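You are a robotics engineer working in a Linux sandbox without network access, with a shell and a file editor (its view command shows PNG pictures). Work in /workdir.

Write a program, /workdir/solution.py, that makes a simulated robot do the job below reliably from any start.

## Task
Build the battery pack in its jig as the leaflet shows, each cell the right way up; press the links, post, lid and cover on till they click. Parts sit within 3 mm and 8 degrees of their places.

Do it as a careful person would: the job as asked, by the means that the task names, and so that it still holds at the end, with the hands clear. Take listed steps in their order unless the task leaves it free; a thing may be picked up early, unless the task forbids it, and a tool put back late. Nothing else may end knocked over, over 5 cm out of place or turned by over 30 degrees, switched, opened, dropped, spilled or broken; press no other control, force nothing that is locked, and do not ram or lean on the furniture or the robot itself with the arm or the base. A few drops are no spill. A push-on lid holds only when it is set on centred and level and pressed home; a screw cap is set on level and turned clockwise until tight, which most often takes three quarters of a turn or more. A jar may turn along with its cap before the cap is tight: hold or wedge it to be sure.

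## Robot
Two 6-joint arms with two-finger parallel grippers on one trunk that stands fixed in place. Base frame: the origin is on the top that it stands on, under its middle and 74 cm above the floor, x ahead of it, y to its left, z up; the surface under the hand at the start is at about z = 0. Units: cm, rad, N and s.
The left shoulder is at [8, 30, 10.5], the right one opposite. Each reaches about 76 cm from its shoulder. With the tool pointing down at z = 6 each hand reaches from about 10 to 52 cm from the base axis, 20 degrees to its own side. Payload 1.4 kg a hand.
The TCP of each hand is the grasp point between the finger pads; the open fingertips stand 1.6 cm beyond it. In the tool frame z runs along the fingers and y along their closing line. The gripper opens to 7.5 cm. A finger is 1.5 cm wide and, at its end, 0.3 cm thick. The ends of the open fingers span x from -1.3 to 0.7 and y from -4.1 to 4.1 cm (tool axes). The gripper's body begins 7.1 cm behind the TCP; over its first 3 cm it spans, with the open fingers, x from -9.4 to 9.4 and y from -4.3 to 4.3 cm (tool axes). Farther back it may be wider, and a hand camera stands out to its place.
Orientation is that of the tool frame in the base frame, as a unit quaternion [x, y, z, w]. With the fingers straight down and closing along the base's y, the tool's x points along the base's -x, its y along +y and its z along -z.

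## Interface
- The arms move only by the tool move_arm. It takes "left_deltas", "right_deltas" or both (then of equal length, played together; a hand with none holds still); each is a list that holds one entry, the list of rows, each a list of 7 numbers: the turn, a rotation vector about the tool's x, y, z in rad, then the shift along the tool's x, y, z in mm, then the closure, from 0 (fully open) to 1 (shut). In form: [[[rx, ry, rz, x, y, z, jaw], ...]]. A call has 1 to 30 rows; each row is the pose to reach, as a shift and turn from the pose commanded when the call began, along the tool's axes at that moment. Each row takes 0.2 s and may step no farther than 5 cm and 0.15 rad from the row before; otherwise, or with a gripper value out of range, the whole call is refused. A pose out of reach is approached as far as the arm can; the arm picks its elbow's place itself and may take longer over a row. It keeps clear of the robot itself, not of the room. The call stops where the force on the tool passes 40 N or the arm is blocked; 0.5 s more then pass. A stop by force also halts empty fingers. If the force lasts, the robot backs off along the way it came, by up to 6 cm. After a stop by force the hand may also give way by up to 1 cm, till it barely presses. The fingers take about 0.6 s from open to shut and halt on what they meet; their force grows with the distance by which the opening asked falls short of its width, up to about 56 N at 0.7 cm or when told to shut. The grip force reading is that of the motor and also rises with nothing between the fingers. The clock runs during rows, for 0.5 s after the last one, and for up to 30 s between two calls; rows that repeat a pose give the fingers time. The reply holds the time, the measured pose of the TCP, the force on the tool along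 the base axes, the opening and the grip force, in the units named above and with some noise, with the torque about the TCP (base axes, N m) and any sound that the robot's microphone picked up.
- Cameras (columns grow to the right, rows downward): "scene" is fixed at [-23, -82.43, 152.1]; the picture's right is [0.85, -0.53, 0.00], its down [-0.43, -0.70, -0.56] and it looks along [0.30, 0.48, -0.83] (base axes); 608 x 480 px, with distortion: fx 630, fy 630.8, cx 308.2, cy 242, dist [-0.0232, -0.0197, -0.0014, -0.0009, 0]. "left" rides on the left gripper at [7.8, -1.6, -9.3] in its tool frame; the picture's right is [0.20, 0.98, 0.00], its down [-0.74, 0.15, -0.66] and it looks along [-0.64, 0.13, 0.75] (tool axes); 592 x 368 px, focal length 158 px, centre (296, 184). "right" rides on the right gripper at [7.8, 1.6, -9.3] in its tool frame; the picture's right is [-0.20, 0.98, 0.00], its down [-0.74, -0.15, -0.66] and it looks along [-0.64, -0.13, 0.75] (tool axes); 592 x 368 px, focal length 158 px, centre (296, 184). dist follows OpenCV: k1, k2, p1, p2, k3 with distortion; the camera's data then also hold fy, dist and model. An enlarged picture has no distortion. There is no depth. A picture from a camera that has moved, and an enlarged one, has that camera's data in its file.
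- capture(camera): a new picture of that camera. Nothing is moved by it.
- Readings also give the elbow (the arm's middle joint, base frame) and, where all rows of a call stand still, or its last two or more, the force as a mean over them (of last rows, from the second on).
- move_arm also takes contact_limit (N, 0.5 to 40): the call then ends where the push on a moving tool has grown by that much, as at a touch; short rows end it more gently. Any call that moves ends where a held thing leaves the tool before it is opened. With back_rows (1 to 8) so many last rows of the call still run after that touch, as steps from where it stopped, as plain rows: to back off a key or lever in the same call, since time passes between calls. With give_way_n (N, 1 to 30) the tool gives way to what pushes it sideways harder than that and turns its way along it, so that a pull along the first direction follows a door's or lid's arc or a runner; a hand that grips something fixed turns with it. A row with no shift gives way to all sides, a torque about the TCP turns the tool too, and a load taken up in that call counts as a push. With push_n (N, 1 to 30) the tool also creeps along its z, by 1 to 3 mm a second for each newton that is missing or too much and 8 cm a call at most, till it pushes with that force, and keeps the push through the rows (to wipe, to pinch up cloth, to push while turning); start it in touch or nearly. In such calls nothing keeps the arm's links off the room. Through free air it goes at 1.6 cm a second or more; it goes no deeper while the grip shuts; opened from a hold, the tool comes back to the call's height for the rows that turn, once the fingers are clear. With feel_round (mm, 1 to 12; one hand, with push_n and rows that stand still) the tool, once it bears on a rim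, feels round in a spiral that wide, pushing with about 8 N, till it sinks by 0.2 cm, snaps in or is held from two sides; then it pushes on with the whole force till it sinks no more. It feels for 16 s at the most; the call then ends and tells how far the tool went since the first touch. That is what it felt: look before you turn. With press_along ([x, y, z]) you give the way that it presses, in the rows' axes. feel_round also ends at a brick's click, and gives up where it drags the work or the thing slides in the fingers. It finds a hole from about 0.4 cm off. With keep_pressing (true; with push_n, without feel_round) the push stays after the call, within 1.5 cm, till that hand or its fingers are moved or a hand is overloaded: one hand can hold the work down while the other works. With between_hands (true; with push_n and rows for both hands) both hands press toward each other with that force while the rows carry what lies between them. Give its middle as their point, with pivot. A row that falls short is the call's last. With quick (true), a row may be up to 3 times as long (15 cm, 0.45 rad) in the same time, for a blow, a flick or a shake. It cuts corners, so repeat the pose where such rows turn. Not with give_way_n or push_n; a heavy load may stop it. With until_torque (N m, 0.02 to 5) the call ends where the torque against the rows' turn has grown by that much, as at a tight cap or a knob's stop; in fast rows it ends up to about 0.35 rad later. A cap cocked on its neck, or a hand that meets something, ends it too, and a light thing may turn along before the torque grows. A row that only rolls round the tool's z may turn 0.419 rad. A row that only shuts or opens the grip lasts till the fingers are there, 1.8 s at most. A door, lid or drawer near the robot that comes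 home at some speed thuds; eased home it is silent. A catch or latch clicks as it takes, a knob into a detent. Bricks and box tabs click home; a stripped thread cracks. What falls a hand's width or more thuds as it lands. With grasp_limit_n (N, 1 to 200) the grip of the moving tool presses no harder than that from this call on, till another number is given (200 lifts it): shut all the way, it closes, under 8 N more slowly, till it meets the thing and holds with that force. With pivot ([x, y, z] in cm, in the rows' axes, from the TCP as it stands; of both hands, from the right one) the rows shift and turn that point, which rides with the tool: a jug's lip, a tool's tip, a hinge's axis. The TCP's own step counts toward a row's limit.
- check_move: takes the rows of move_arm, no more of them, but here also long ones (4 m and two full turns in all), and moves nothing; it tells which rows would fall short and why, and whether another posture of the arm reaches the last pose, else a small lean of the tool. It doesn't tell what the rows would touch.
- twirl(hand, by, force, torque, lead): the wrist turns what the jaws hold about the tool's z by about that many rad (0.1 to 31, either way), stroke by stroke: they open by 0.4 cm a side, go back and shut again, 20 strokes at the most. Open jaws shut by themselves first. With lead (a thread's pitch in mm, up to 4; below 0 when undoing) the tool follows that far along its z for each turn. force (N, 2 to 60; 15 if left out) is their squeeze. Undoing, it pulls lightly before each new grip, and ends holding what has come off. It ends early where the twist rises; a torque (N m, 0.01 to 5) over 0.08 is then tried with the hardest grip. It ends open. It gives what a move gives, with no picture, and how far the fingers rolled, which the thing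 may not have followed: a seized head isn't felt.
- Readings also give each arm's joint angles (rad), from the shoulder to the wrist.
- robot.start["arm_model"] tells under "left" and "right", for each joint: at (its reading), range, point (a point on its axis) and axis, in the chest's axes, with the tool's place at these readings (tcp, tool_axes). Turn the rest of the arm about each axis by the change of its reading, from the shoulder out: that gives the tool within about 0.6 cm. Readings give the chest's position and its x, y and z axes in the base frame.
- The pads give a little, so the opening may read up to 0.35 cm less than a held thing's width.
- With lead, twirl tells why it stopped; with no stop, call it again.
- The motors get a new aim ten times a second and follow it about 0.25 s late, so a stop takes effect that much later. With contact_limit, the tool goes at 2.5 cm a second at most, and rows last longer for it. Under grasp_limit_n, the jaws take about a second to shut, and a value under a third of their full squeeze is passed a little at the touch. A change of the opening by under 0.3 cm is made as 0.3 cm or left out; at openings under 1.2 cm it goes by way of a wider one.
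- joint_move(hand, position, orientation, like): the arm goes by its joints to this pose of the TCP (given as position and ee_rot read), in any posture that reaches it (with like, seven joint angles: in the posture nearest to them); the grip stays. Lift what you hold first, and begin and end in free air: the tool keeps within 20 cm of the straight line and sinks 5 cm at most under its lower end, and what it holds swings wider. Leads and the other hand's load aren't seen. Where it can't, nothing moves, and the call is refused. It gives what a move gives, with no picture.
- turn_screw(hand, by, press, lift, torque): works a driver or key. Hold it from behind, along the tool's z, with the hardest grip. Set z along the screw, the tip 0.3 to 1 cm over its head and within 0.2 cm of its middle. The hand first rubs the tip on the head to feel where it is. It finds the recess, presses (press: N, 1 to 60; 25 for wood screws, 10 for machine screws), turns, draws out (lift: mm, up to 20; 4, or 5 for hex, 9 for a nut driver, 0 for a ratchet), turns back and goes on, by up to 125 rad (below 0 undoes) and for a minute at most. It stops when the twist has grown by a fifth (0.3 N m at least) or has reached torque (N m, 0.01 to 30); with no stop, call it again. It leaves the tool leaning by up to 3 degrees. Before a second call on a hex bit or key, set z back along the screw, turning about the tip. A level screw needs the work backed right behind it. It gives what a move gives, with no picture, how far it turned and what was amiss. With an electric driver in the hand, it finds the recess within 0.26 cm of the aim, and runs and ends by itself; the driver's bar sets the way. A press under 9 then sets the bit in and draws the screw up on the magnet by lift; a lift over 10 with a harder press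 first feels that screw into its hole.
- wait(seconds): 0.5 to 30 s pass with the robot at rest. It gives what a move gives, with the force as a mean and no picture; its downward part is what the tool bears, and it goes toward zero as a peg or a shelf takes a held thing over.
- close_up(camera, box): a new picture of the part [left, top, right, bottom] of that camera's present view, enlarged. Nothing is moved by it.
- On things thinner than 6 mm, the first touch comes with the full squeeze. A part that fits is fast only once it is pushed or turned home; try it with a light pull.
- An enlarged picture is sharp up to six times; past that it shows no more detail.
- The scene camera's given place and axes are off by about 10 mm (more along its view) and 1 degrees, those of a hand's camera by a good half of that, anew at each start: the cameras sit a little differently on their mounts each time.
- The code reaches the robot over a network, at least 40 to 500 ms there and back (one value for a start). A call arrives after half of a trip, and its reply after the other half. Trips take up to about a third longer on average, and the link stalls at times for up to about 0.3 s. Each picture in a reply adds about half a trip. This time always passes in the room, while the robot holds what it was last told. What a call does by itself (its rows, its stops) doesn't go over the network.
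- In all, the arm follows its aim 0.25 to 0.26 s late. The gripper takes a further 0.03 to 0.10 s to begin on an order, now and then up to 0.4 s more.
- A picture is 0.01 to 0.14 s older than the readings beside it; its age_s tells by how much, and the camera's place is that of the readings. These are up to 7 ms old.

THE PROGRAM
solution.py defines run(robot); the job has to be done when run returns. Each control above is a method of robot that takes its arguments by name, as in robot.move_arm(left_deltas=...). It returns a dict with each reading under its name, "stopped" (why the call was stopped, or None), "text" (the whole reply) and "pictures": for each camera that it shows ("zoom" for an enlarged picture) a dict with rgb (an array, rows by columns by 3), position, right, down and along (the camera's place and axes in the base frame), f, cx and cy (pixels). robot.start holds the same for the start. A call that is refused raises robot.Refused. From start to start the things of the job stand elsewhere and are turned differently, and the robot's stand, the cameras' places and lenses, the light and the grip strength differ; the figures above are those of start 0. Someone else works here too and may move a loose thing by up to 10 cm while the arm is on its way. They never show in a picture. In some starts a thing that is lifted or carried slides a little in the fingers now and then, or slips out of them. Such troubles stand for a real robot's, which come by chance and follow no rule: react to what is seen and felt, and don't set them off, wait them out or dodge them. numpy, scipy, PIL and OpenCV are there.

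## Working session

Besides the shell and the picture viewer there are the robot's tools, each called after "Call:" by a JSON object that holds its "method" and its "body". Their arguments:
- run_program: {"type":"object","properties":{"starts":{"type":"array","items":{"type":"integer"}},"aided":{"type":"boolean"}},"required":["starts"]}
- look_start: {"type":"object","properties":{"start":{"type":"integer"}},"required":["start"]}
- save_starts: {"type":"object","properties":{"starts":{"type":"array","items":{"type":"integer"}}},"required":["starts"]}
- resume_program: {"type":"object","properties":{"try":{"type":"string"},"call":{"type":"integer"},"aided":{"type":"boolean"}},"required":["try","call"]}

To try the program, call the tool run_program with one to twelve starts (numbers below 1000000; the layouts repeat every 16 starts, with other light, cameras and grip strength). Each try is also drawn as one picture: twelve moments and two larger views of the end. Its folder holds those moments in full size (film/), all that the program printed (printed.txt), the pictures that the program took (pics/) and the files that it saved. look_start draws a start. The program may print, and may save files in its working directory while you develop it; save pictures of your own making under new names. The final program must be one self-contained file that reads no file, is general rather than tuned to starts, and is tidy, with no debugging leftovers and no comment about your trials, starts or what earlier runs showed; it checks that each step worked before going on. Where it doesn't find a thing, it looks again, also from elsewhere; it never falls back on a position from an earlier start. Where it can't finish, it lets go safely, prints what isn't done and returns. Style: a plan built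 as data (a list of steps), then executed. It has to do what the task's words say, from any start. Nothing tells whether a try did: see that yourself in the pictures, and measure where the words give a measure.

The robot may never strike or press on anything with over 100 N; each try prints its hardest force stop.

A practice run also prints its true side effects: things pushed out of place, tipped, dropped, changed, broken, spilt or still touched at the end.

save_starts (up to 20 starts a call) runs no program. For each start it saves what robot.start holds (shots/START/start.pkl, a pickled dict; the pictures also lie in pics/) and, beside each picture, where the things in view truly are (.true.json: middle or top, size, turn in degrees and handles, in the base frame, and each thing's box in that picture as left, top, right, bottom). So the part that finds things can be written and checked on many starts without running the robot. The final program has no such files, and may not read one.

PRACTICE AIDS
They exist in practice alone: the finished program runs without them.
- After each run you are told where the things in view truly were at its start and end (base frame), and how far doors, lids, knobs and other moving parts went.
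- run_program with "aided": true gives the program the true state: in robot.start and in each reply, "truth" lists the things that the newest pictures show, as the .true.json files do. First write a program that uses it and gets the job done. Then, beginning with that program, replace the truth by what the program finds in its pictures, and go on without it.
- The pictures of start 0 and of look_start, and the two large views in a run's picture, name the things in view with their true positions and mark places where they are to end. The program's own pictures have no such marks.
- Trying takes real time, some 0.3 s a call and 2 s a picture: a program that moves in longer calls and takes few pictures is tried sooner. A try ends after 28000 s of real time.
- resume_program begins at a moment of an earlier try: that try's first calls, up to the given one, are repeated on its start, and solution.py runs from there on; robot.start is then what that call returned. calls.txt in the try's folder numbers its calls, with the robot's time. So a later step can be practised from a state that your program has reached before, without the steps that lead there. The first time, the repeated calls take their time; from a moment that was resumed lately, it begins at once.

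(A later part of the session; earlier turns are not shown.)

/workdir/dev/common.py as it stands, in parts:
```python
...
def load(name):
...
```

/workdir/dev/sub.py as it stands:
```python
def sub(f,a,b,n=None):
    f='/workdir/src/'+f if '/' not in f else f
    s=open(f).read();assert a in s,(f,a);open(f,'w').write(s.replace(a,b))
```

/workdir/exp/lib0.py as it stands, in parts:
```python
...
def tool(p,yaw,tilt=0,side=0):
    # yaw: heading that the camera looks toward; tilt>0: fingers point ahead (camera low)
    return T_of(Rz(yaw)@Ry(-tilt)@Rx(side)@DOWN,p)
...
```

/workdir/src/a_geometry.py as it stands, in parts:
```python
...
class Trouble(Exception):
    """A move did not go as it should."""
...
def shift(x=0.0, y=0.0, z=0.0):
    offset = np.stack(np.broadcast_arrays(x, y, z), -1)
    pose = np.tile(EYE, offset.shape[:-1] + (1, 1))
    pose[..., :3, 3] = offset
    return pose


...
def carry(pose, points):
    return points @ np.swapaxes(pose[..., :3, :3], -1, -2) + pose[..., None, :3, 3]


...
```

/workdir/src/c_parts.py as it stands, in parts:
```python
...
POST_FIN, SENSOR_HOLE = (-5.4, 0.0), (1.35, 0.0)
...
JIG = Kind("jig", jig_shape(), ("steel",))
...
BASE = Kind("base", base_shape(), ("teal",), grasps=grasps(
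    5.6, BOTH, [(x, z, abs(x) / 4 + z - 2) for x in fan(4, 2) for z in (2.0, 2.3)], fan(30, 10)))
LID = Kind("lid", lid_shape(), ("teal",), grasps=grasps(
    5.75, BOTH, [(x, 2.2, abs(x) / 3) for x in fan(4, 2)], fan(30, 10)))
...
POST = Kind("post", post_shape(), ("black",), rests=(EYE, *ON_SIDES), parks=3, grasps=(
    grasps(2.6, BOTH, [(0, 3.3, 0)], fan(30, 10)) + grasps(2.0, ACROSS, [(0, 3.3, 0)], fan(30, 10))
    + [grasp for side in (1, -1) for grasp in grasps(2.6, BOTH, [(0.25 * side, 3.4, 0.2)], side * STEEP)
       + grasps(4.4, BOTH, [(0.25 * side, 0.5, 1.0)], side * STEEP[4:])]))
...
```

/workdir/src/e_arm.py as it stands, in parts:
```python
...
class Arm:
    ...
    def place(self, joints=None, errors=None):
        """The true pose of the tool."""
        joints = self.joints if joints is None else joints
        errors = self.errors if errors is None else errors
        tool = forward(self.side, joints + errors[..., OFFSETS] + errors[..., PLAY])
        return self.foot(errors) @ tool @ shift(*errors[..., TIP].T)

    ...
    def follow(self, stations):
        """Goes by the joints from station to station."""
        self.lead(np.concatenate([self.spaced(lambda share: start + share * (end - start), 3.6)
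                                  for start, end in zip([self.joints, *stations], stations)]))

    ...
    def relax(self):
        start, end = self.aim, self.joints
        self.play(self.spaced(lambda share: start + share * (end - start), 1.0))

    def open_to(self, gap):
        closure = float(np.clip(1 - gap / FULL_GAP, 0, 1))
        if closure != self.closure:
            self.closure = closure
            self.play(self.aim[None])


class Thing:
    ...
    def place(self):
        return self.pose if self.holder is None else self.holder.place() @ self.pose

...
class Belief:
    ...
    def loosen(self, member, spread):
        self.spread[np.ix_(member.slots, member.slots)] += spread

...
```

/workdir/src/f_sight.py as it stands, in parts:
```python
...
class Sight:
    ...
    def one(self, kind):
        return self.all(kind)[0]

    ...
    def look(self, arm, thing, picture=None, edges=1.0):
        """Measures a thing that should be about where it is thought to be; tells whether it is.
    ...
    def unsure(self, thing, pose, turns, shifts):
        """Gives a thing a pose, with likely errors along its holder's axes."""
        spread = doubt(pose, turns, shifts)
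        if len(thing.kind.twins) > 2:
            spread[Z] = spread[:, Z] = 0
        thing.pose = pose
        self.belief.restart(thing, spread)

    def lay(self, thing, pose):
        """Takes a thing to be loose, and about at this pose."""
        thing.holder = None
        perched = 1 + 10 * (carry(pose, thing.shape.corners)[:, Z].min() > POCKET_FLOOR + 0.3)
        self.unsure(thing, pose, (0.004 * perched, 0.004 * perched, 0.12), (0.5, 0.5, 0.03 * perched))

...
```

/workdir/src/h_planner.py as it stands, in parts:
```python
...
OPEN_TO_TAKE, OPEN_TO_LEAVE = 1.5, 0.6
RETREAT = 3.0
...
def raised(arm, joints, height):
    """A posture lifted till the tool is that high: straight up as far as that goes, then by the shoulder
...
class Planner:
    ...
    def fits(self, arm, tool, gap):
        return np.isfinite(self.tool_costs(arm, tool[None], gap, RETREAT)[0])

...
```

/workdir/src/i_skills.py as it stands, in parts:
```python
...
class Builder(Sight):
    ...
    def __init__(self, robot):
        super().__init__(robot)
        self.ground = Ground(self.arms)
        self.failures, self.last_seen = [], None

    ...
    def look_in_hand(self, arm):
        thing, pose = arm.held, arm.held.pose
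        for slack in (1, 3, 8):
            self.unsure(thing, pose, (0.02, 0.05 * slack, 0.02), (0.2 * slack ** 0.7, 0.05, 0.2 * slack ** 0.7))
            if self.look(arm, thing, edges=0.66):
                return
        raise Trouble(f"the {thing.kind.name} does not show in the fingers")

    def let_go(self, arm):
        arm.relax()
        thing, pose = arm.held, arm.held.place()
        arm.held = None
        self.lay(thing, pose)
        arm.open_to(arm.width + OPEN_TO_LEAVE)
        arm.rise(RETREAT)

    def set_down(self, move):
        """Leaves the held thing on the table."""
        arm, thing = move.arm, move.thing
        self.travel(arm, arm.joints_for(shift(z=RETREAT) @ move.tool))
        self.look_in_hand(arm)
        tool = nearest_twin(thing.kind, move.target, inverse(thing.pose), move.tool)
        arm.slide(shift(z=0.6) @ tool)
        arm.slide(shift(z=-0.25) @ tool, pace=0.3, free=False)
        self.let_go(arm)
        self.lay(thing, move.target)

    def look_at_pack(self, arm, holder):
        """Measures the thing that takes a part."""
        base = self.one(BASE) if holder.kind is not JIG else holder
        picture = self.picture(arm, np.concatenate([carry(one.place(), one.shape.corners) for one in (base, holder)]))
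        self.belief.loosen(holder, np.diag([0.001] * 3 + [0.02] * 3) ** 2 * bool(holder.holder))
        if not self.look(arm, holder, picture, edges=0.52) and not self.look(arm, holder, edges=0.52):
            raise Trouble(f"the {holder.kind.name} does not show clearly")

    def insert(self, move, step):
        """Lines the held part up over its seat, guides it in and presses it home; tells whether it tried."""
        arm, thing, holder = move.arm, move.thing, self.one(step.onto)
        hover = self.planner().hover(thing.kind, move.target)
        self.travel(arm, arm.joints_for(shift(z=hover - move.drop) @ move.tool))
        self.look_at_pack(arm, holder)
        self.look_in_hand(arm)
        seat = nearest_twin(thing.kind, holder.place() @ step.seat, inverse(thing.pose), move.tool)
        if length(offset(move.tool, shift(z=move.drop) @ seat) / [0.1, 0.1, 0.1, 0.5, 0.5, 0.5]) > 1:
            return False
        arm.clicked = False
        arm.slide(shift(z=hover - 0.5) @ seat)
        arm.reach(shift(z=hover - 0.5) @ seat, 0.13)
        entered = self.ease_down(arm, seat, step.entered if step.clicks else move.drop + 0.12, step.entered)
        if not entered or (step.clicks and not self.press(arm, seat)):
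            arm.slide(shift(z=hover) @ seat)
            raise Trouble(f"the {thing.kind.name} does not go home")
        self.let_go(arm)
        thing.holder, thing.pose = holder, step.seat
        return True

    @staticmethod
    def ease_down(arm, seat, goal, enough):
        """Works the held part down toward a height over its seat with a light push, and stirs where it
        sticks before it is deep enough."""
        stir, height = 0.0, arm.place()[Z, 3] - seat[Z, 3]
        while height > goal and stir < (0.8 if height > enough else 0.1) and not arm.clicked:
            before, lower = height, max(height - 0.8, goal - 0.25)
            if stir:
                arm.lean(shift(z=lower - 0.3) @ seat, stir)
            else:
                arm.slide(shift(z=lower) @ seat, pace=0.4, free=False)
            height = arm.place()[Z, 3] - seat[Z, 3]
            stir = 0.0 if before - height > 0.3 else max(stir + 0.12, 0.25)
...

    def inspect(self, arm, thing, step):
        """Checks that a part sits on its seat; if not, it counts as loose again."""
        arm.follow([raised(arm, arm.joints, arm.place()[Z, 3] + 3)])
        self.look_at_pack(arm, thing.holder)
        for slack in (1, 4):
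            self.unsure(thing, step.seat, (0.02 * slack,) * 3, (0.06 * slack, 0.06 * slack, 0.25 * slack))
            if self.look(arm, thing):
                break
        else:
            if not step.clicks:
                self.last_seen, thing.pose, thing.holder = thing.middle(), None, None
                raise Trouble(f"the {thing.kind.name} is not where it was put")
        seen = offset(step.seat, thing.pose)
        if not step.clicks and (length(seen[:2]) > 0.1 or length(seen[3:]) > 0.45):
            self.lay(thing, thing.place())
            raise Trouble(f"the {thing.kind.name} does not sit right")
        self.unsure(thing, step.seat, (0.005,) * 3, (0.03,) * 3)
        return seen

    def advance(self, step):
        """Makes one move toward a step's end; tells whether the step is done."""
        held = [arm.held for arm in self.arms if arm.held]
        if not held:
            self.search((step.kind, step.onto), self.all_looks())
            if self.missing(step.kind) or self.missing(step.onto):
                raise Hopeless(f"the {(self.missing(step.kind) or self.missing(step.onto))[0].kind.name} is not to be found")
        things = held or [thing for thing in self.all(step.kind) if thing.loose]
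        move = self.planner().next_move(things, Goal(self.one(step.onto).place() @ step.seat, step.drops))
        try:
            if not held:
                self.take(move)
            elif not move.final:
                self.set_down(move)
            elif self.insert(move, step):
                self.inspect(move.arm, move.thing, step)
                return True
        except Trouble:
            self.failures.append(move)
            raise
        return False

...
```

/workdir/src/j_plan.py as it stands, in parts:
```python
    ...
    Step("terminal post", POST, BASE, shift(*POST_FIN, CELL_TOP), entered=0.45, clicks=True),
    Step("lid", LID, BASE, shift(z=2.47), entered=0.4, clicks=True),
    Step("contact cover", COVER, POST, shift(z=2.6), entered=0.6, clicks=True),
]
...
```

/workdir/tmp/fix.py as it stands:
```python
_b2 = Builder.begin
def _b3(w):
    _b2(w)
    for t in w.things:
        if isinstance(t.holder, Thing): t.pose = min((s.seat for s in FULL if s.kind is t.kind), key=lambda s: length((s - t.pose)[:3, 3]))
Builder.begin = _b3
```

```bash
cd /workdir && cat src/g_ground.py src/h_planner.py
```

```text
# ---------------------------------------------------------------- free space

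CORNER, EXTENT = np.array([-15, -100]), (95, 200)
SQUARES = grid(*map(np.arange, EXTENT)) + CORNER + 0.5
TALL, LOW = 25, 6
TUCKED_RADIUS, TUCKED_HEIGHT = 22, 17
FINE, NEAR, WIDE = range(3)


def distances(arms, spots):
    """How far spots on the table are from each arm's axis."""
    return length(spots[:, None] - np.array([arm.axis() for arm in arms]))


class Ground:
    """How high unknown things may stand on each square of the table: no higher than where a camera saw past."""

    def __init__(self, arms):
        self.heights = np.where(distances(arms, SQUARES).min(1) < TUCKED_RADIUS + 12, TUCKED_HEIGHT - 6, TALL)
        self.pictures = []

    def carve(self, things):
        for arm, joints, picture in self.pictures:
            eye = arm.eye(joints)
            table = cv2.medianBlur(np.uint8(picture.off_table < 3), 5) > 0
            known = picture.mask([(thing.shape.solids, inverse(eye) @ thing.place()) for thing in things], 4)
            bare, low = (cv2.erode(np.uint8(mask & ~picture.covered), disc(2)) > 0 for mask in (table, table | known))
            for level in range(0, TALL, 3):
                points = carry(inverse(eye), np.c_[SQUARES, np.full(len(SQUARES), level)])
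                pixels = picture.project(points)
                shown = picture.inside(pixels) & (points[:, Z] > 1) & (eye[Z, 3] - level > 0.3 * length(points))
                free = shown & (bare if level < LOW else low)[picture.index(pixels)]
                self.heights[free] = np.minimum(self.heights[free], level)
        self.pictures = []


class Relief:
    """The heights of all that stands on the table, by the millimetre, grown by a fine, a near and a wide margin."""

    def __init__(self, ground, arms, things):
        ground.carve(things)
        bodies = [carry(thing.place(), solid.corners) for thing in things for solid in thing.shape.solids]
        layer = np.zeros(np.multiply(EXTENT, 10), np.uint8)
        for corners in sorted(bodies, key=lambda corners: corners[:, Z].max()):
            hull = cv2.convexHull(np.int32((corners[:, :2] - CORNER) * 10)[:, ::-1].copy())
            cv2.fillConvexPoly(layer, hull, round(10 * corners[:, Z].max()))
        ground.heights[cv2.dilate(layer[5::10, 5::10].copy(), disc(2)).ravel() > 0] = 0
        self.bare = cv2.erode(np.uint8(ground.heights == 0).reshape(EXTENT), disc(3)).ravel() > 0
        unknown = ground.heights * (ground.heights > LOW) * (distances(arms, SQUARES).min(1) > 10)
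        mast = length(SQUARES - np.mean([arm.axis() for arm in arms], 0) + [6, 0]) < 5.5
        unknown = np.uint8(np.where(mast, TALL, unknown)).reshape(EXTENT)
        layer, self.layers = np.maximum(layer, np.kron(unknown, np.full((10, 10), 10, np.uint8))), []
        for margin in (1, 4, 10):
            layer = cv2.dilate(layer, disc(margin))
            self.layers.append(layer)

    def room(self, points, margin):
        """How far the lowest of some points stays above what is under it."""
        layer = self.layers[margin]
        index = np.clip(((points[..., :2] - CORNER) * 10).astype(int), 0, np.subtract(layer.shape, 1))
        return (points[..., Z] - layer[index[..., 0], index[..., 1]] / 10).min(-1)


def finger_points():
    shares = np.linspace(0, 1, 4)[:, None, None]
    rings = np.concatenate([low + shares * (high - low) for low, high in (one.outlines for one in finger_solids(1, -6.3))])
    return np.concatenate([rings.reshape(-1, 3)] + [
        rings[:, side] + share * (rings[:, side + 1] - rings[:, side]) for side in (0, 2) for share in (0.25, 0.5, 0.75)])


FINGER_POINTS = finger_points()
BODY_POINTS = np.r_[grid(np.linspace(-9.4, 0.9, 7), np.linspace(-4.3, 4.3, 5), [-6.3]),
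                    grid([-9.4, -4.4, 0.9], [-4.3, 0, 4.3], [-9, -12, -16]),
                    grid([4, 7.3, 9.7], [-2.9, 0, 2.9], [-9.6, -12.5])]


def spread_fingers(gaps):
    return FINGER_POINTS + np.sign(FINGER_POINTS) * [0, 1, 0] * (np.reshape(gaps, (-1, 1, 1)) - 1) / 2


def hand_points(arm, joints, gaps):
    """Points on the fingers, and on the gripper's body, the camera and the wrist."""
    tools, gaps = arm.place(joints), np.reshape(gaps, (-1, 1, 1))
    body = BODY_POINTS + np.sign(BODY_POINTS) * [0, 1, 0] * np.maximum(gaps / 2 - 1.3, 0) * (BODY_POINTS[:, Z:] > -7)
    elbow, pitch, wrist = (pose[:, :3, 3] for pose in arm.foot(arm.errors) @ np.array(links(arm.side, joints)[:3]))
    forearm = np.stack([wrist, pitch, 0.7 * pitch + 0.3 * elbow], 1) - [0, 0, 3.5]
    forearm[..., Z] += TALL * (forearm[..., Z] > TUCKED_HEIGHT + 4)
    return carry(tools, spread_fingers(gaps)), np.concatenate([carry(tools, body), forearm], 1)


def column_room(side, joints, points):
    """How far groups of points, in the robot's own axes, stay from an arm's foot, shoulder and upper arm."""
    hub = (shoulder(side) @ spin(Z, joints[..., 0]) @ shift(2))[..., None, :3, 3]
    upper = unit(links(side, joints)[0][..., None, :3, 3] - hub)
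    along = np.clip(((points - hub) * upper).sum(-1, keepdims=True), 0, UPPER_ARM)
    foot = np.hypot(length(points[..., :2] - shoulder(side)[:2, 3]), np.maximum(points[..., Z] - 5, 0))
    return np.min([foot - 3.8, length(points - hub) - 4.5, length(points - hub - along * upper) - 2.4], (0, -1))


def own_room(arm, joints, gaps):
    """How far the hand stays from where the robot would stop it short of its own arm."""
    solid = np.r_[grid(np.linspace(-9.4, -0.2, 5), np.linspace(-4.8, 4.8, 5), [-7.1, -9, -12]),
                  carry(camera_mount(arm.side), grid([-1.6, 0, 1.6], [-2, 0, 2], [-0.2, 0.6]))]
    tools = forward(arm.side, joints)
    return column_room(arm.side, joints, np.concatenate([carry(tools, spread_fingers(gaps)), carry(tools, solid)], 1))


# ---------------------------------------------------------------- planning

OPEN_TO_TAKE, OPEN_TO_LEAVE = 1.5, 0.6
RETREAT = 3.0
STOP_COST = 5.0
PARKED = -0.55


@dataclass
class Goal:
    """Where a part is to end, and how far above that it may be let go."""
    pose: np.ndarray
    drops: tuple = (0.0,)


@dataclass
class Move:
    """An arm's next errand: to take a thing, or to leave it at a pose (final, or a stop on the way)."""
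    arm: Arm
    thing: Thing
    grasp: Grasp
    tool: np.ndarray
    target: np.ndarray = None
    drop: float = 0.0
    final: bool = False


def raised(arm, joints, height):
    """A posture lifted till the tool is that high: straight up as far as that goes, then by the shoulder
    or, from close to the arm's axis, toward the tucked posture."""
    pose = arm.place(joints)
    for posture in arm.joints_for(shift(z=np.linspace(0, max(height - pose[Z, 3], 0), 12)) @ pose):
        if joint_room(posture) < min(0.1, joint_room(joints) - 1e-6):
            break
        joints = posture
    if length(pose[:2, 3] - arm.axis()) > TUCKED_RADIUS:
        postures = joints - np.outer(np.arange(0, min(1.0, joints[1] - LOWEST[1] - 0.1), 0.01), np.eye(6)[1])
    else:
        postures = np.linspace(joints, np.r_[tucked(arm, heading_of(arm, joints))[:5], joints[5]], 40)
    high = arm.place(postures)[:, Z, 3] > height - 0.01
    return postures[high.argmax() if high.any() else -1]


def tucked(arm, heading):
    return backward(arm.side, over_table(arm.side, heading, TUCKED_RADIUS, TUCKED_HEIGHT))


def heading_of(arm, joints):
    return float(np.clip(-SIDES[arm.side] * joints[0], -1.3, 1.25))


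class Planner:
    """Chooses arms, grasps, stops and routes for the bench as it is known just now."""

    def __init__(self, arms, relief, failures):
        self.arms, self.relief, self.failures = arms, relief, failures

    def robot_room(self, arm, joints, gaps, points):
        """How far the hand stays from its own arm and from the other, which is parked."""
        other = self.arms[arm is self.arms[0]]
        across = column_room(other.side, tucked(other, PARKED), carry(inverse(other.foot(other.errors)), points))
        return np.minimum(own_room(arm, joints, gaps), across - 0.8)

    def tool_costs(self, arm, tools, gaps, lift):
        """How awkward each tool pose is, coming down from that far above; infinite where it will not do."""
        costs = np.full(tools.shape[:-2], np.inf)
        some = (np.abs(tools[..., Z, Y]) < 0.12) & (tools[..., Z, Z] < -0.3)
        joints = arm.joints_for(np.stack([tools[some], shift(z=lift) @ tools[some]]))
        room = joint_room(joints).min(0)
        some[some], joints, room = room > 0.07, joints[:, room > 0.07], room[room > 0.07]
        if not some.any():
            return costs
        tools, gaps = tools[some], np.broadcast_to(gaps, some.shape)[some]
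        fingers, body = hand_points(arm, joints[0], gaps)
        under, aside = self.relief.room(fingers, FINE), np.full(len(gaps), np.inf)
        close = distances(self.arms, tools[:, :2, 3]).min(1) < 20
        if close.any():
            points = np.concatenate([fingers[close], body[close]], 1)
            aside[close] = np.min([self.robot_room(arm, each, gaps[close], points) for each in joints[:, close]], 0)
        failed = sum(length(tools[:, :3] * [8, 8, 8, 1] - move.tool[:3] * [8, 8, 8, 1]).max(1) < 2
                     for move in self.failures if move.arm is arm)
        costs[some] = (np.where((under > -0.1) & (aside > 0) & (self.relief.room(body, NEAR) > 0.8), 0, np.inf)
                       + 30 * np.maximum(0.17 - under, 0) + 0.7 * (self.relief.room(fingers, NEAR) < 0.12)
                       + 3 * np.maximum(1.5 - aside, 0) ** 2 + np.clip(2.3 - self.relief.room(body, WIDE), 0, 2)
                       + 40 * np.maximum(0.3 - room, 0) ** 2 + 4 * (1 + tools[:, Z, Z]) + 2 * failed ** 2)
        return costs

    def fits(self, arm, tool, gap):
        return np.isfinite(self.tool_costs(arm, tool[None], gap, RETREAT)[0])

    def hold_costs(self, holds, kind, poses, openings=(OPEN_TO_TAKE,), lift=RETREAT):
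        """For each pose of a part and each hold (an arm and a grasp): the least cost, and the tool's pose for it."""
        costs, tools = [], []
        for arm, some in itertools.groupby(holds, key=lambda hold: hold[0]):
            chosen = [grasp for _, grasp in some]
            options = poses[:, None, None] @ kind.twins[:, None] @ np.array([grasp.pose for grasp in chosen])
            widths = np.array([grasp.width for grasp in chosen])
            each = np.max([self.tool_costs(arm, options, widths + opening, lift) for opening in openings], 0)
            costs.append(each.min(1))
            tools.append(np.take_along_axis(options, each.argmin(1)[:, None, :, None, None], 1)[:, 0])
        return np.concatenate(costs, 1), np.concatenate(tools, 1)

    def hover(self, kind, pose):
        """How far above this pose a part is clear of all around it."""
        return max(0.9 - self.relief.room(carry(pose, np.r_[kind.shape.corners, kind.shape.spots]) * [1, 1, 0], NEAR)
                   - carry(pose, kind.shape.corners)[:, Z].min(), 1.2)

    def stops(self, kind, rests):
        """Groups of poses on free table at which a part can be set down, one group for each spot."""
        reach = distances(self.arms, SQUARES).min(1)
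        spots = SQUARES[self.relief.bare & (reach < 48) & (reach > 16) & (SQUARES[:, X] > 9)]
        around = grid(*[np.linspace(-1, 1, 13)] * 2, [0])
        around = around[length(around) <= 1] * (kind.shape.radius + 0.5)
        spots = spots[self.relief.room(np.c_[spots, np.zeros(len(spots))][:, None] + around, WIDE) == 0]
        lies, groups = np.concatenate([kind.turned(rest) for rest in rests]), []
        while len(spots):
            spot = spots[np.argmin(distances(self.arms, spots).max(1))]
            spots = spots[length(spots - spot) > (6 if len(lies) > 2 else 3.5)]
            groups.append(shift(*spot) @ lies)
        return groups

    def stop_move(self, arm, stops):
        """The cheapest of these stops for the thing that an arm holds, if one will do."""
        grasp = Grasp(inverse(arm.held.pose), arm.width, 0)
        costs, tools = self.hold_costs([(arm, grasp)], arm.held.kind, stops)
        if not np.isfinite(costs.min()):
            raise Hopeless("there is no room on the table")
        return Move(arm, arm.held, grasp, tools[costs.argmin(), 0], stops[costs.argmin()])

    def nearest_stop(self, arm):
        return self.stop_move(arm, np.concatenate(self.stops(arm.held.kind, arm.held.kind.rests) or [[EYE]]))

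    def next_move(self, things, goal):
        """The first move on the cheapest way for one of these like things to the goal."""
        kind, held = things[0].kind, isinstance(things[0].holder, Arm)
        holds = [(arm, grasp) for arm in self.arms for grasp in kind.grasps]
        if held:
            arm = things[0].holder
            holds.append((arm, Grasp(inverse(things[0].pose), arm.width, 0)))
            taking, take_tools = np.r_[[np.inf] * (len(holds) - 1), 0][None], None
        else:
            places = np.array([thing.place() for thing in things])
            taking, take_tools = self.hold_costs(holds, kind, places)
        own = np.array([grasp.cost for _, grasp in holds])
        lift = max(self.hover(kind, goal.pose) - min(goal.drops), RETREAT)
        ends = [self.hold_costs(holds, kind, shift(z=[drop]) @ goal.pose, (0, OPEN_TO_LEAVE), max(lift - drop, RETREAT))
                for drop in goal.drops]
        ending = np.concatenate([costs + drop for (costs, _), drop in zip(ends, goal.drops)])
        to_go = ending.min(0)
        for rests, bearable in ((kind.rests[:kind.parks], STOP_COST + 1), (kind.rests, 8 * STOP_COST)):
            groups = self.stops(kind, rests) if len(rests) and (taking + own + to_go).min() > bearable else []
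            if groups:
                stops = np.concatenate(groups)
                stopping = np.concatenate([self.hold_costs(holds, kind, group)[0] for group in groups])
                regrasps = np.where(np.arange(len(holds)) < len(holds) - held, own, np.inf)
                for _ in range(4):
                    by_stop = stopping + STOP_COST + (stopping + regrasps + to_go).min(1, keepdims=True)
                    to_go = np.minimum(to_go, by_stop.min(0))
        totals = taking + own + to_go
        which, hold = np.unravel_index(totals.argmin(), totals.shape)
        if not np.isfinite(totals.min()):
            raise Hopeless(f"no arm can bring the {kind.name} to its place")
        arm, grasp = holds[hold]
        if not held:
            return Move(arm, things[which], grasp, take_tools[which, hold])
        if ending[:, hold].min() == to_go[hold]:
            end = ending[:, hold].argmin()
            return Move(arm, things[0], grasp, ends[end][1][0, hold], goal.pose, goal.drops[end], True)
        return self.stop_move(arm, stops[by_stop[:, hold].argmin()][None])

    def route_cost(self, arm, stations):
        """How much of a route passes close to something; infinite if it passes too close."""
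        joints = np.concatenate([np.linspace(start, end, int(np.abs(end - start).max() / 0.025) + 2)
                                 for start, end in zip(stations, stations[1:])])
        points = list(hand_points(arm, joints, arm.gap))
        if arm.held:
            points.append(carry(arm.place(joints) @ arm.held.pose, arm.held.shape.corners))
        points = np.concatenate(points, 1)
        near, wide = (self.relief.room(points, margin) for margin in (NEAR, WIDE))
        aside = self.robot_room(arm, joints, arm.gap, points)
        if near.min() < 0.6 or aside.min() < -0.1:
            return np.inf
        return np.clip(2 - np.minimum(wide, aside), 0, 2).sum() + 0.01 * len(joints)

    def route(self, arm, end):
        """Stations from where the arm is to a posture: up, across and down, or else drawn in close to its own axis."""
        start, routes = arm.joints, []
        for height in (0, 11, 14, 17, 21):
            first, last = raised(arm, start, height), raised(arm, end, height)
            routes.append([first, last])
        for height in (14, 17):
            first, last = raised(arm, start, height), raised(arm, end, height)
            routes.append([first, *(tucked(arm, heading_of(arm, joints)) for joints in (first, last)), last])
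        costs = [self.route_cost(arm, stations) + 0.1 * number for number, stations in enumerate(routes)]
        if not np.isfinite(min(costs)):
            raise Trouble("the way is blocked")
        stations = [start, *routes[np.argmin(costs)], end]
        return [one for before, one in zip(stations, stations[1:]) if np.abs(one - before).max() > 1e-6] or [end]
```

```bash
cd /workdir && ls runs/025* && tail -30 runs/025*/out.txt | cut -c1-200; ls runs/025*/dbg | tail -5; cat dev/sub.py dev/common.py; ls shots | head -50; python3 - <<'E'
import json
for t in json.load(open('shots/2/pics/000_scene.true.json')) if __import__('os').path.exists('shots/2/pics/000_scene.true.json') else []: print(t)
E
```

```text
calls.txt
dbg
film
film.png
out.txt
pics
printed.txt
solution.py
state_11.pkl
state_12.pkl
state_13.pkl
state_14.pkl
state_15.pkl
state_16.pkl
  M 62 r lid e0.92 p0.91 OK (31.24 -50.10 2.96 y93.7 t0.4) step [-0.31  0.33 -0.01 -0.05 -0.21 -0.13]
NEXT_MOVE right lid (31.24 -50.10 2.96 y93.7 t0.4) w5.8 tool [ 29.94 -11.16   5.74] tilt 20 (29.91 -10.89 2.72 y-84.4 t0.1) drop 0.00 final True cpu 0.0/62
  P r t962.3 n54 [ 29.89 -11.11  13.29] off [ 1.44 -0.34 -3.61] c F [4. 2. 2.] g5.70 
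  M 63 r base e0.79 p0.71 OK (29.90 -10.68 0.27 y-84.1 t0.3) step [ 0.09  0.29  0.25 -2.06  0.11  0.22]
  M 64 r lid e0.99 p0.94 OK (29.90 -10.99 10.24 y-84.6 t0.5) step [-0.02  0.13  0.03 -0.11 -0.02 -0.12]
  P r t964.4 n1 [ 29.9  -11.39  12.86] off [-0.42 -2.51 -0.85] w F [0. 1. 0.] g5.70 
  P r t965.2 n1 [ 29.89 -11.18  12.79] off [-0.58 -0.41 -1.5 ] w F [-1. -2. -0.] g5.70 
  P r t966.0 n1 [ 29.88 -11.16  12.85] off [-0.59 -0.18 -0.94] w F [-2. -1. -2.] g5.70 
  P r t967.4 n4 [ 30.03 -11.07  12.26] off [0.85 0.64 2.16] w F [ 2.  1. -0.] g5.70 
  P r t968.9 n4 [ 29.95 -10.96  11.69] off [0.06 1.82 2.27] w F [1. 1. 0.] g5.70 
  P r t970.3 n4 [ 30.2  -11.13  10.79] off [ 2.54  0.06 -1.05] w F [0. 1. 2.] g5.70 
  P r t971.7 n4 [ 30.08 -11.09  10.1 ] off [1.36 0.43 1.16] w F [2. 2. 1.] g5.70 
  P r t973.1 n4 [ 30.03 -11.05   9.39] off [0.9  0.84 0.92] w F [ 1. -1. -1.] g5.70 
  P r t974.7 n4 [ 30.02 -11.16   8.28] off [ 0.73 -0.19 -3.12] w F [-3. -2. -2.] g5.70 
  P r t976.1 n4 [ 29.95 -11.04   7.36] off [ 0.04  1.01 -1.24] w F [-0. -0.  0.] g5.70 
  P r t977.5 n4 [ 30.01 -11.12   6.5 ] off [ 0.67  0.23 -0.57] w F [-0.  1.  1.] g5.70 
  P r t978.5 n2 [ 29.95 -11.13   5.87] off [ 0.08  0.04 -0.33] w F [ 1.  0. -0.] g5.70 
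  P r t979.4 n1 [ 29.97 -11.09   5.75] off [0.31 0.52 5.99] c F [-0.  0.  4.] g5.70 
  P r t980.4 n2 [ 29.96 -11.08   5.73] off [ 0.22  0.63 11.79] c F [1. 0. 8.] g5.70 
  P r t981.4 n2 [ 29.97 -11.09   5.7 ] off [ 0.3   0.52 17.45] c F [ 1.  0. 12.] g5.70 
  P r t982.4 n2 [ 29.93 -11.17   5.59] off [-0.12 -0.29 22.35] c F [ 2.  0. 16.] g5.70  heard: snap
  P r t983.9 n4 [ 29.99 -11.23   5.69] off [ 0.59 -0.66  1.03] c F [-2.  0. -1.] g5.70 
  P r t985.2 n1 [ 29.91 -11.17   5.67] off [-0.23 -0.07  0.83] c F [-2. -1. -1.] g6.40 
  P r t986.8 n5 [ 30.21 -11.04   8.92] off [3.05 1.37 2.52] w F [-2. -0. -3.] g6.40 
  P r t987.6 n1 [ 30.2  -11.03  12.18] off [-0.13  0.04  2.59] w F [-1. -2. -3.] g6.40 
  M 65 r base e0.00 p0.97 -- (29.91 -10.86 0.25 y-84.4 t0.1) step [-0.  0. -0.  0. -0.  0.]
  M 66 r base e0.00 p0.98 -- (29.91 -10.86 0.25 y-84.4 t0.1) step [-0.  0. -0.  0. -0.  0.]
TROUBLE in inspect the base does not show clearly
  P l t989.3 n1 [28.85 39.25 17.13] off [0.01 0.19 0.  ] c F [-1.  0. -1.] g2.80 
  P r t990.1 n1 [ 30.2  -10.97  12.21] off [0.01 0.2  0.2 ] c F [-1.  0.  1.] g6.40 
0062.jpg
0063.jpg
0064.jpg
0065.jpg
0066.jpg
def sub(f,a,b,n=None):
    f='/workdir/src/'+f if '/' not in f else f
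    s=open(f).read();assert a in s,(f,a);open(f,'w').write(s.replace(a,b))
import sys,pickle,glob,json,time,os
sys.path.insert(0,'/workdir')
import tools
for _f in sorted(glob.glob('/workdir/src/?_*.py')): exec(compile(open(_f).read(),_f,'exec'))
np.set_printoptions(precision=3,suppress=True,linewidth=200)
def overlay(p,items,k=1,others=()):
    im=cv2.resize(np.ascontiguousarray(p.rgb[:,:,::-1]),None,fx=k,fy=k,interpolation=cv2.INTER_CUBIC)
    for sh,M in items:
        P,_=p.outline(sh,M,others,3)
        for u,v in np.rint((p.project(carry(M,P))+0.5)*k-0.5).astype(int): im[v,u]=(255,0,255);im[v,u+1]=(255,255,255)
    return im
def fitdims(make,par,views,fixed=(),reaches=(5,4,3,3,2.5,2,2,2),sd=.3,quiet=False):
    """views: dicts p,key,arg,pre(optional pose between key pose and object),others ; poses: dict key->[M,M0,sd6]"""
    views,poses=views;par=dict(par);keys=[k for k in par if k not in fixed];p0=np.array([par[k] for k in keys]);nk=len(keys);pk=list(poses)
    for rc in reaches:
        N=nk+6*len(pk);H=np.zeros((N,N));b=np.zeros(N);qs=[];cache={}
        H[:nk,:nk]+=np.eye(nk)/sd**2;b[:nk]+=(np.array([par[k] for k in keys])-p0)/sd**2
        for v in views:
            a=v.get('arg')
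            if a not in cache:
                sh=make(par,a);cache[a]=sh,np.array([(make(dict(par,**{k:par[k]+1e-4}),a).edges[:,:6]-sh.edges[:,:6])/1e-4 for k in keys])
            sh,dE=cache[a];p=v['p'];M=poses[v['key']][0];P,al=p.outline(sh,M,v.get('others',()),3)
            if 'keep' in v: k_=v['keep'](P);P,al=P[k_],al[k_]
            E=sh.edges;D=E[:,3:6]-E[:,:3];t=np.clip(((P[:,None]-E[:,:3])*D).sum(2)/np.maximum((D*D).sum(1),1e-12),0,1)
            e=length(E[:,:3]+t[...,None]*D-P[:,None]).argmin(1);t=t[np.arange(len(P)),e]
            S=carry(M,P);px=p.project(S);n=unit(p.project(carry(M,P+.01*al))-px)[:,::-1]*[1,-1];off,w=p.nearest_edges(px,n,rc);r=-off
            g=p.focal/S[:,2:]*np.c_[n,-(n*S[:,:2]).sum(1)/S[:,2]]@M[:3,:3]
            J=np.c_[((dE[:,e,:3]+t[:,None]*(dE[:,e,3:]-dE[:,e,:3]))*g).sum(2).T,np.cross(P,g),g];sc=max(.8,rc/2.5);W=w/(1+(r/sc)**2)**2/sc**2*.3
            ix=np.r_[np.arange(nk),nk+6*pk.index(v['key'])+np.arange(6)];H[np.ix_(ix,ix)]+=J.T@(J*W[:,None]);b[ix]+=J.T@(W*r);qs.append((w*(np.abs(r)<1)).mean())
        for i,k in enumerate(pk):
            M,M0,s=poses[k];ix=nk+6*i+np.arange(6);H[ix,ix]+=1/np.array(s)**2;b[ix]+=offset(M0,M)/np.array(s)**2
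        x=-np.linalg.solve(H,b)
        for k,d in zip(keys,x): par[k]+=d
        for i,k in enumerate(pk): poses[k][0]=poses[k][0]@nudge(x[nk+6*i:nk+6*i+6])
    s=np.sqrt(np.diag(np.linalg.inv(H)))
    if not quiet: print('q',np.round(np.percentile(qs,[0,10,50,90]),2),', '.join('%s=%.3f(%.0f)'%(k,par[k],1000*e) for k,e in zip(keys,s)))
    return par
def load(name):
    st=pickle.load(open(name,'rb'))
    class R: start=pickle.load(open('/workdir/shots/0/start.pkl','rb'))
    w=Builder(R)
    for a,d in zip(w.arms,st['arms']): a.__dict__.update(d)
    w.belief.spread=st['spread'];w.ground.heights=st['heights']
    for t,(p,h) in zip(w.things,st['things']):
        t.pose=p;t.holder=None if h is None else (w.arms if h[0]=='arm' else w.things)[h[1]]
        if h and h[0]=='arm': t.holder.held=t
    return w
def brief(T): return '(%.2f %.2f %.2f y%.1f t%.1f)' % (*T[:3, 3], math.degrees(math.atan2(T[1, 0], T[0, 0]) if abs(T[2, 2]) > .5 else math.atan2(T[1, 2], T[0, 2])), math.degrees(math.acos(np.clip(T[2, 2], -1, 1))))
0
1
10
11
12
13
14
15
16
17
18
19
2
20
21
22
23
24
25
26
27
28
29
3
30
31
4
5
6
7
8
9
time_s
things
```

```bash
cd /workdir && ls shots/2/pics; python3 - <<'E'
import json,glob
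for f in glob.glob('shots/2/pics/*scene*.true.json'):
    d=json.load(open(f))
    for t in (d if isinstance(d,list) else d.get('things',d)):
        if 'cell' not in t.get('name',''): print(t)
E
python3 - <<'E'
import cv2,numpy as np
a=[cv2.imread('/workdir/runs/025_start34/dbg/%04d.jpg'%i) for i in (63,64,65,66)]
cv2.imwrite('/workdir/tmp/a.png',np.vstack([np.hstack(a[:2]),np.hstack(a[2:])]))
E
```

```text
000_left.json
000_left.png
000_left.true.json
000_right.json
000_right.png
000_right.true.json
000_scene.json
000_scene.png
000_scene.true.json
{'name': 'pack base', 'centre': [40.1, -3.2, 2.7], 'size': [14.7, 5.6, 5.4], 'yaw': -109.0, 'tilt': 0, 'foot_top_z': [0.0, 5.4], 'box': [231, 204, 313, 249]}
{'name': 'heat sensor', 'centre': [45.2, -20.9, 2.4], 'size': [0.8, 0.8, 4.2], 'yaw': -81.0, 'tilt': 0, 'foot_top_z': [0.3, 4.5], 'box': [338, 168, 343, 182]}
{'name': 'terminal post', 'centre': [21.8, -23.4, 1.0], 'size': [2.0, 4.4, 4.6], 'yaw': -90.0, 'tilt': 90, 'foot_top_z': [0.0, 2.0], 'box': [407, 239, 441, 268]}
```

View /workdir/tmp/a.png

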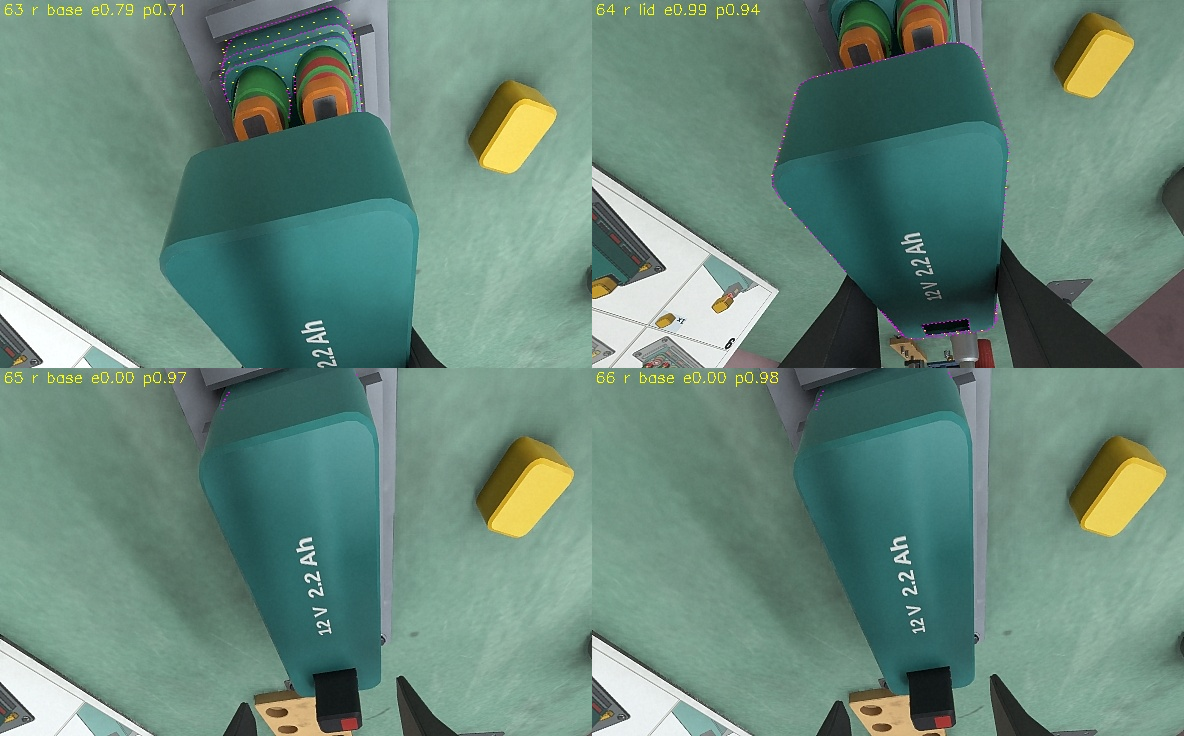

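```bash
cd /workdir && python3 - <<'E'
import sys; sys.path.insert(0,'dev')
from sub import sub
f='i_skills.py'
sub(f,'''        """Measures the thing that takes a part."""
        base = self.one(BASE) if holder.kind is not JIG else holder
        picture = self.picture(arm, np.concatenate([carry(one.place(), one.shape.corners) for one in (base, holder)]))
        self.belief.loosen(holder, np.diag([0.001] * 3 + [0.02] * 3) ** 2 * bool(holder.holder))
        if not self.look(arm, holder, picture, edges=0.52) and not self.look(arm, holder, edges=0.52):
            raise Trouble(f"the {holder.kind.name} does not show clearly")
''','''        """Measures the thing that takes a part or, if that is hidden, the one under it; tells whether it could."""
        if holder.holder:
            self.belief.loosen(holder, np.diag([0.001] * 3 + [0.02] * 3) ** 2)
        return self.look(arm, holder, edges=0.52) or (holder.holder and self.look_at_pack(arm, holder.holder))
''')
sub(f,'''        """Lines the held part up over its seat, guides it in and presses it home; tells whether it tried."""''',
'''        """Lines the held part up over its seat, guides it in and presses it home, unless a look from
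        above shows that the plan no longer fits."""''')
sub(f,'''        self.look_at_pack(arm, holder)
        self.look_in_hand(arm)
''','''        if not self.look_at_pack(arm, holder):
            raise Trouble(f"the {holder.kind.name} does not show clearly")
        self.look_in_hand(arm)
''')
sub(f,'''            return False
        arm.clicked = False''','''            return
        arm.clicked = False''')
sub(f,'''        self.let_go(arm)
        thing.holder, thing.pose = holder, step.seat
        return True
''','''        thing.holder, self.just_put = holder, move
        self.unsure(thing, step.seat, (0.02,) * 3, (0.1,) * 3)
        self.let_go(arm)
''')
sub(f,'''    def let_go(self, arm):
        arm.relax()
        thing, pose = arm.held, arm.held.place()
        arm.held = None
        self.lay(thing, pose)
        arm.open_to''','''    @staticmethod
    def let_go(arm):
        arm.held = None
        arm.relax()
        arm.open_to''')
sub(f,'''        self.let_go(arm)
        self.lay(thing, move.target)
''','''        self.lay(thing, tool @ thing.pose)
        self.let_go(arm)
''')
sub(f,'''    def inspect(self, arm, thing, step):
        """Checks that a part sits on its seat; if not, it counts as loose again."""
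        arm.follow([raised(arm, arm.joints, arm.place()[Z, 3] + 3)])
        self.look_at_pack(arm, thing.holder)
''','''    def inspect(self, arm, thing, step):
        """Checks that a part sits on its seat; if not, it counts as loose again."""
        arm.follow([raised(arm, arm.joints, self.just_put.tool[Z, 3] + RETREAT + 3)])
        self.just_put = None
        self.look_at_pack(arm, thing.holder)
''')
sub(f,'''        held = [arm.held for arm in self.arms if arm.held]
        if not held:
''','''        if self.just_put:
            self.inspect(self.just_put.arm, self.just_put.thing, step)
            return True
        held = [arm.held for arm in self.arms if arm.held]
        if not held:
''')
sub(f,'''            elif not move.final:
                self.set_down(move)
            elif self.insert(move, step):
                self.inspect(move.arm, move.thing, step)
                return True
''','''            elif move.final:
                self.insert(move, step)
            else:
                self.set_down(move)
''')
sub(f,"self.failures, self.last_seen = [], None","self.failures, self.last_seen, self.just_put = [], None, None")
sub(f,'''            arm.relax()
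            if arm.place()[Z, 3] < 10:
''','''            arm.relax()
            if arm.place()[Z, 3] < 10:
                if not arm.held and arm.closure == 1:
                    arm.open_to(arm.gap + OPEN_TO_LEAVE)
''')
sub('j_plan.py','''LID, BASE, shift(z=2.47)''','''LID, BASE, shift(z=2.4)''')
sub('j_plan.py','''COVER, POST, shift(z=2.6)''','''COVER, LID, shift(*POST_FIN, 4.8)''')
E
python3 dev/rs.py runs/020_start34 10 tmp/fix.py
```

```text
import 1.3s
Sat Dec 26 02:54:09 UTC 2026
call ['441', '626.7', 's', 'move_arm'] 627.0
```

Call:
{"method": "resume_program", "body": {"try": "runs/020_start34", "call": 441, "aided": true}}

```text
start 34: the program ran to its end; ended at 1065 s after 277 calls; force stops 0; side effects: none; picture: runs/026_start34/film.png
truly, at the start (base frame, cm): pack base middle [40.1, -3.2, 2.7], turned -109.0 degrees; green cell middle [16.1, 23.6, 2.2], turned -152.0 degrees; green cell middle [26.4, 16.6, 2.5], turned -81.0 degrees; green cell middle [25.8, 20.7, 2.5], turned -81.0 degrees; green cell middle [27.1, 12.4, 2.5], turned -81.0 degrees; green cell middle [27.7, 8.3, 2.5], turned -81.0 degrees; green cell middle [30.5, 25.7, 2.5], turned -81.0 degrees; green cell middle [40.2, 21.9, 2.2], turned -95.0 degrees; green cell middle [31.1, 21.6, 2.5], turned -81.0 degrees; green cell middle [37.9, 16.3, 2.2], turned 62.0 degrees; green cell middle [33.1, 9.1, 2.5], turned -81.0 degrees; heat sensor middle [45.2, -20.9, 2.4], turned -81.0 degrees; cell link middle [39.5, -29.9, 0.5], turned -97.0 degrees; cell link middle [47.7, -40.1, 0.5], turned 142.0 degrees; cell link middle [14.3, -34.9, 0.5], turned -54.0 degrees; cell link middle [29.1, -33.0, 0.5], turned 7.0 degrees
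truly, at the end (base frame, cm): pack base middle [28.0, -8.0, 3.1], turned -81.0 degrees; terminal post middle [27.2, -3.1, 7.3], turned -81.0 degrees; pack lid middle [28.1, -8.4, 4.6], turned -81.0 degrees; contact cover middle [27.2, -3.1, 8.8], turned -81.0 degrees; hammer case middle [21.0, 42.6, 4.1], turned -81.0 degrees; drive anvil middle [33.3, 54.1, 4.3], turned 9.0 degrees
```

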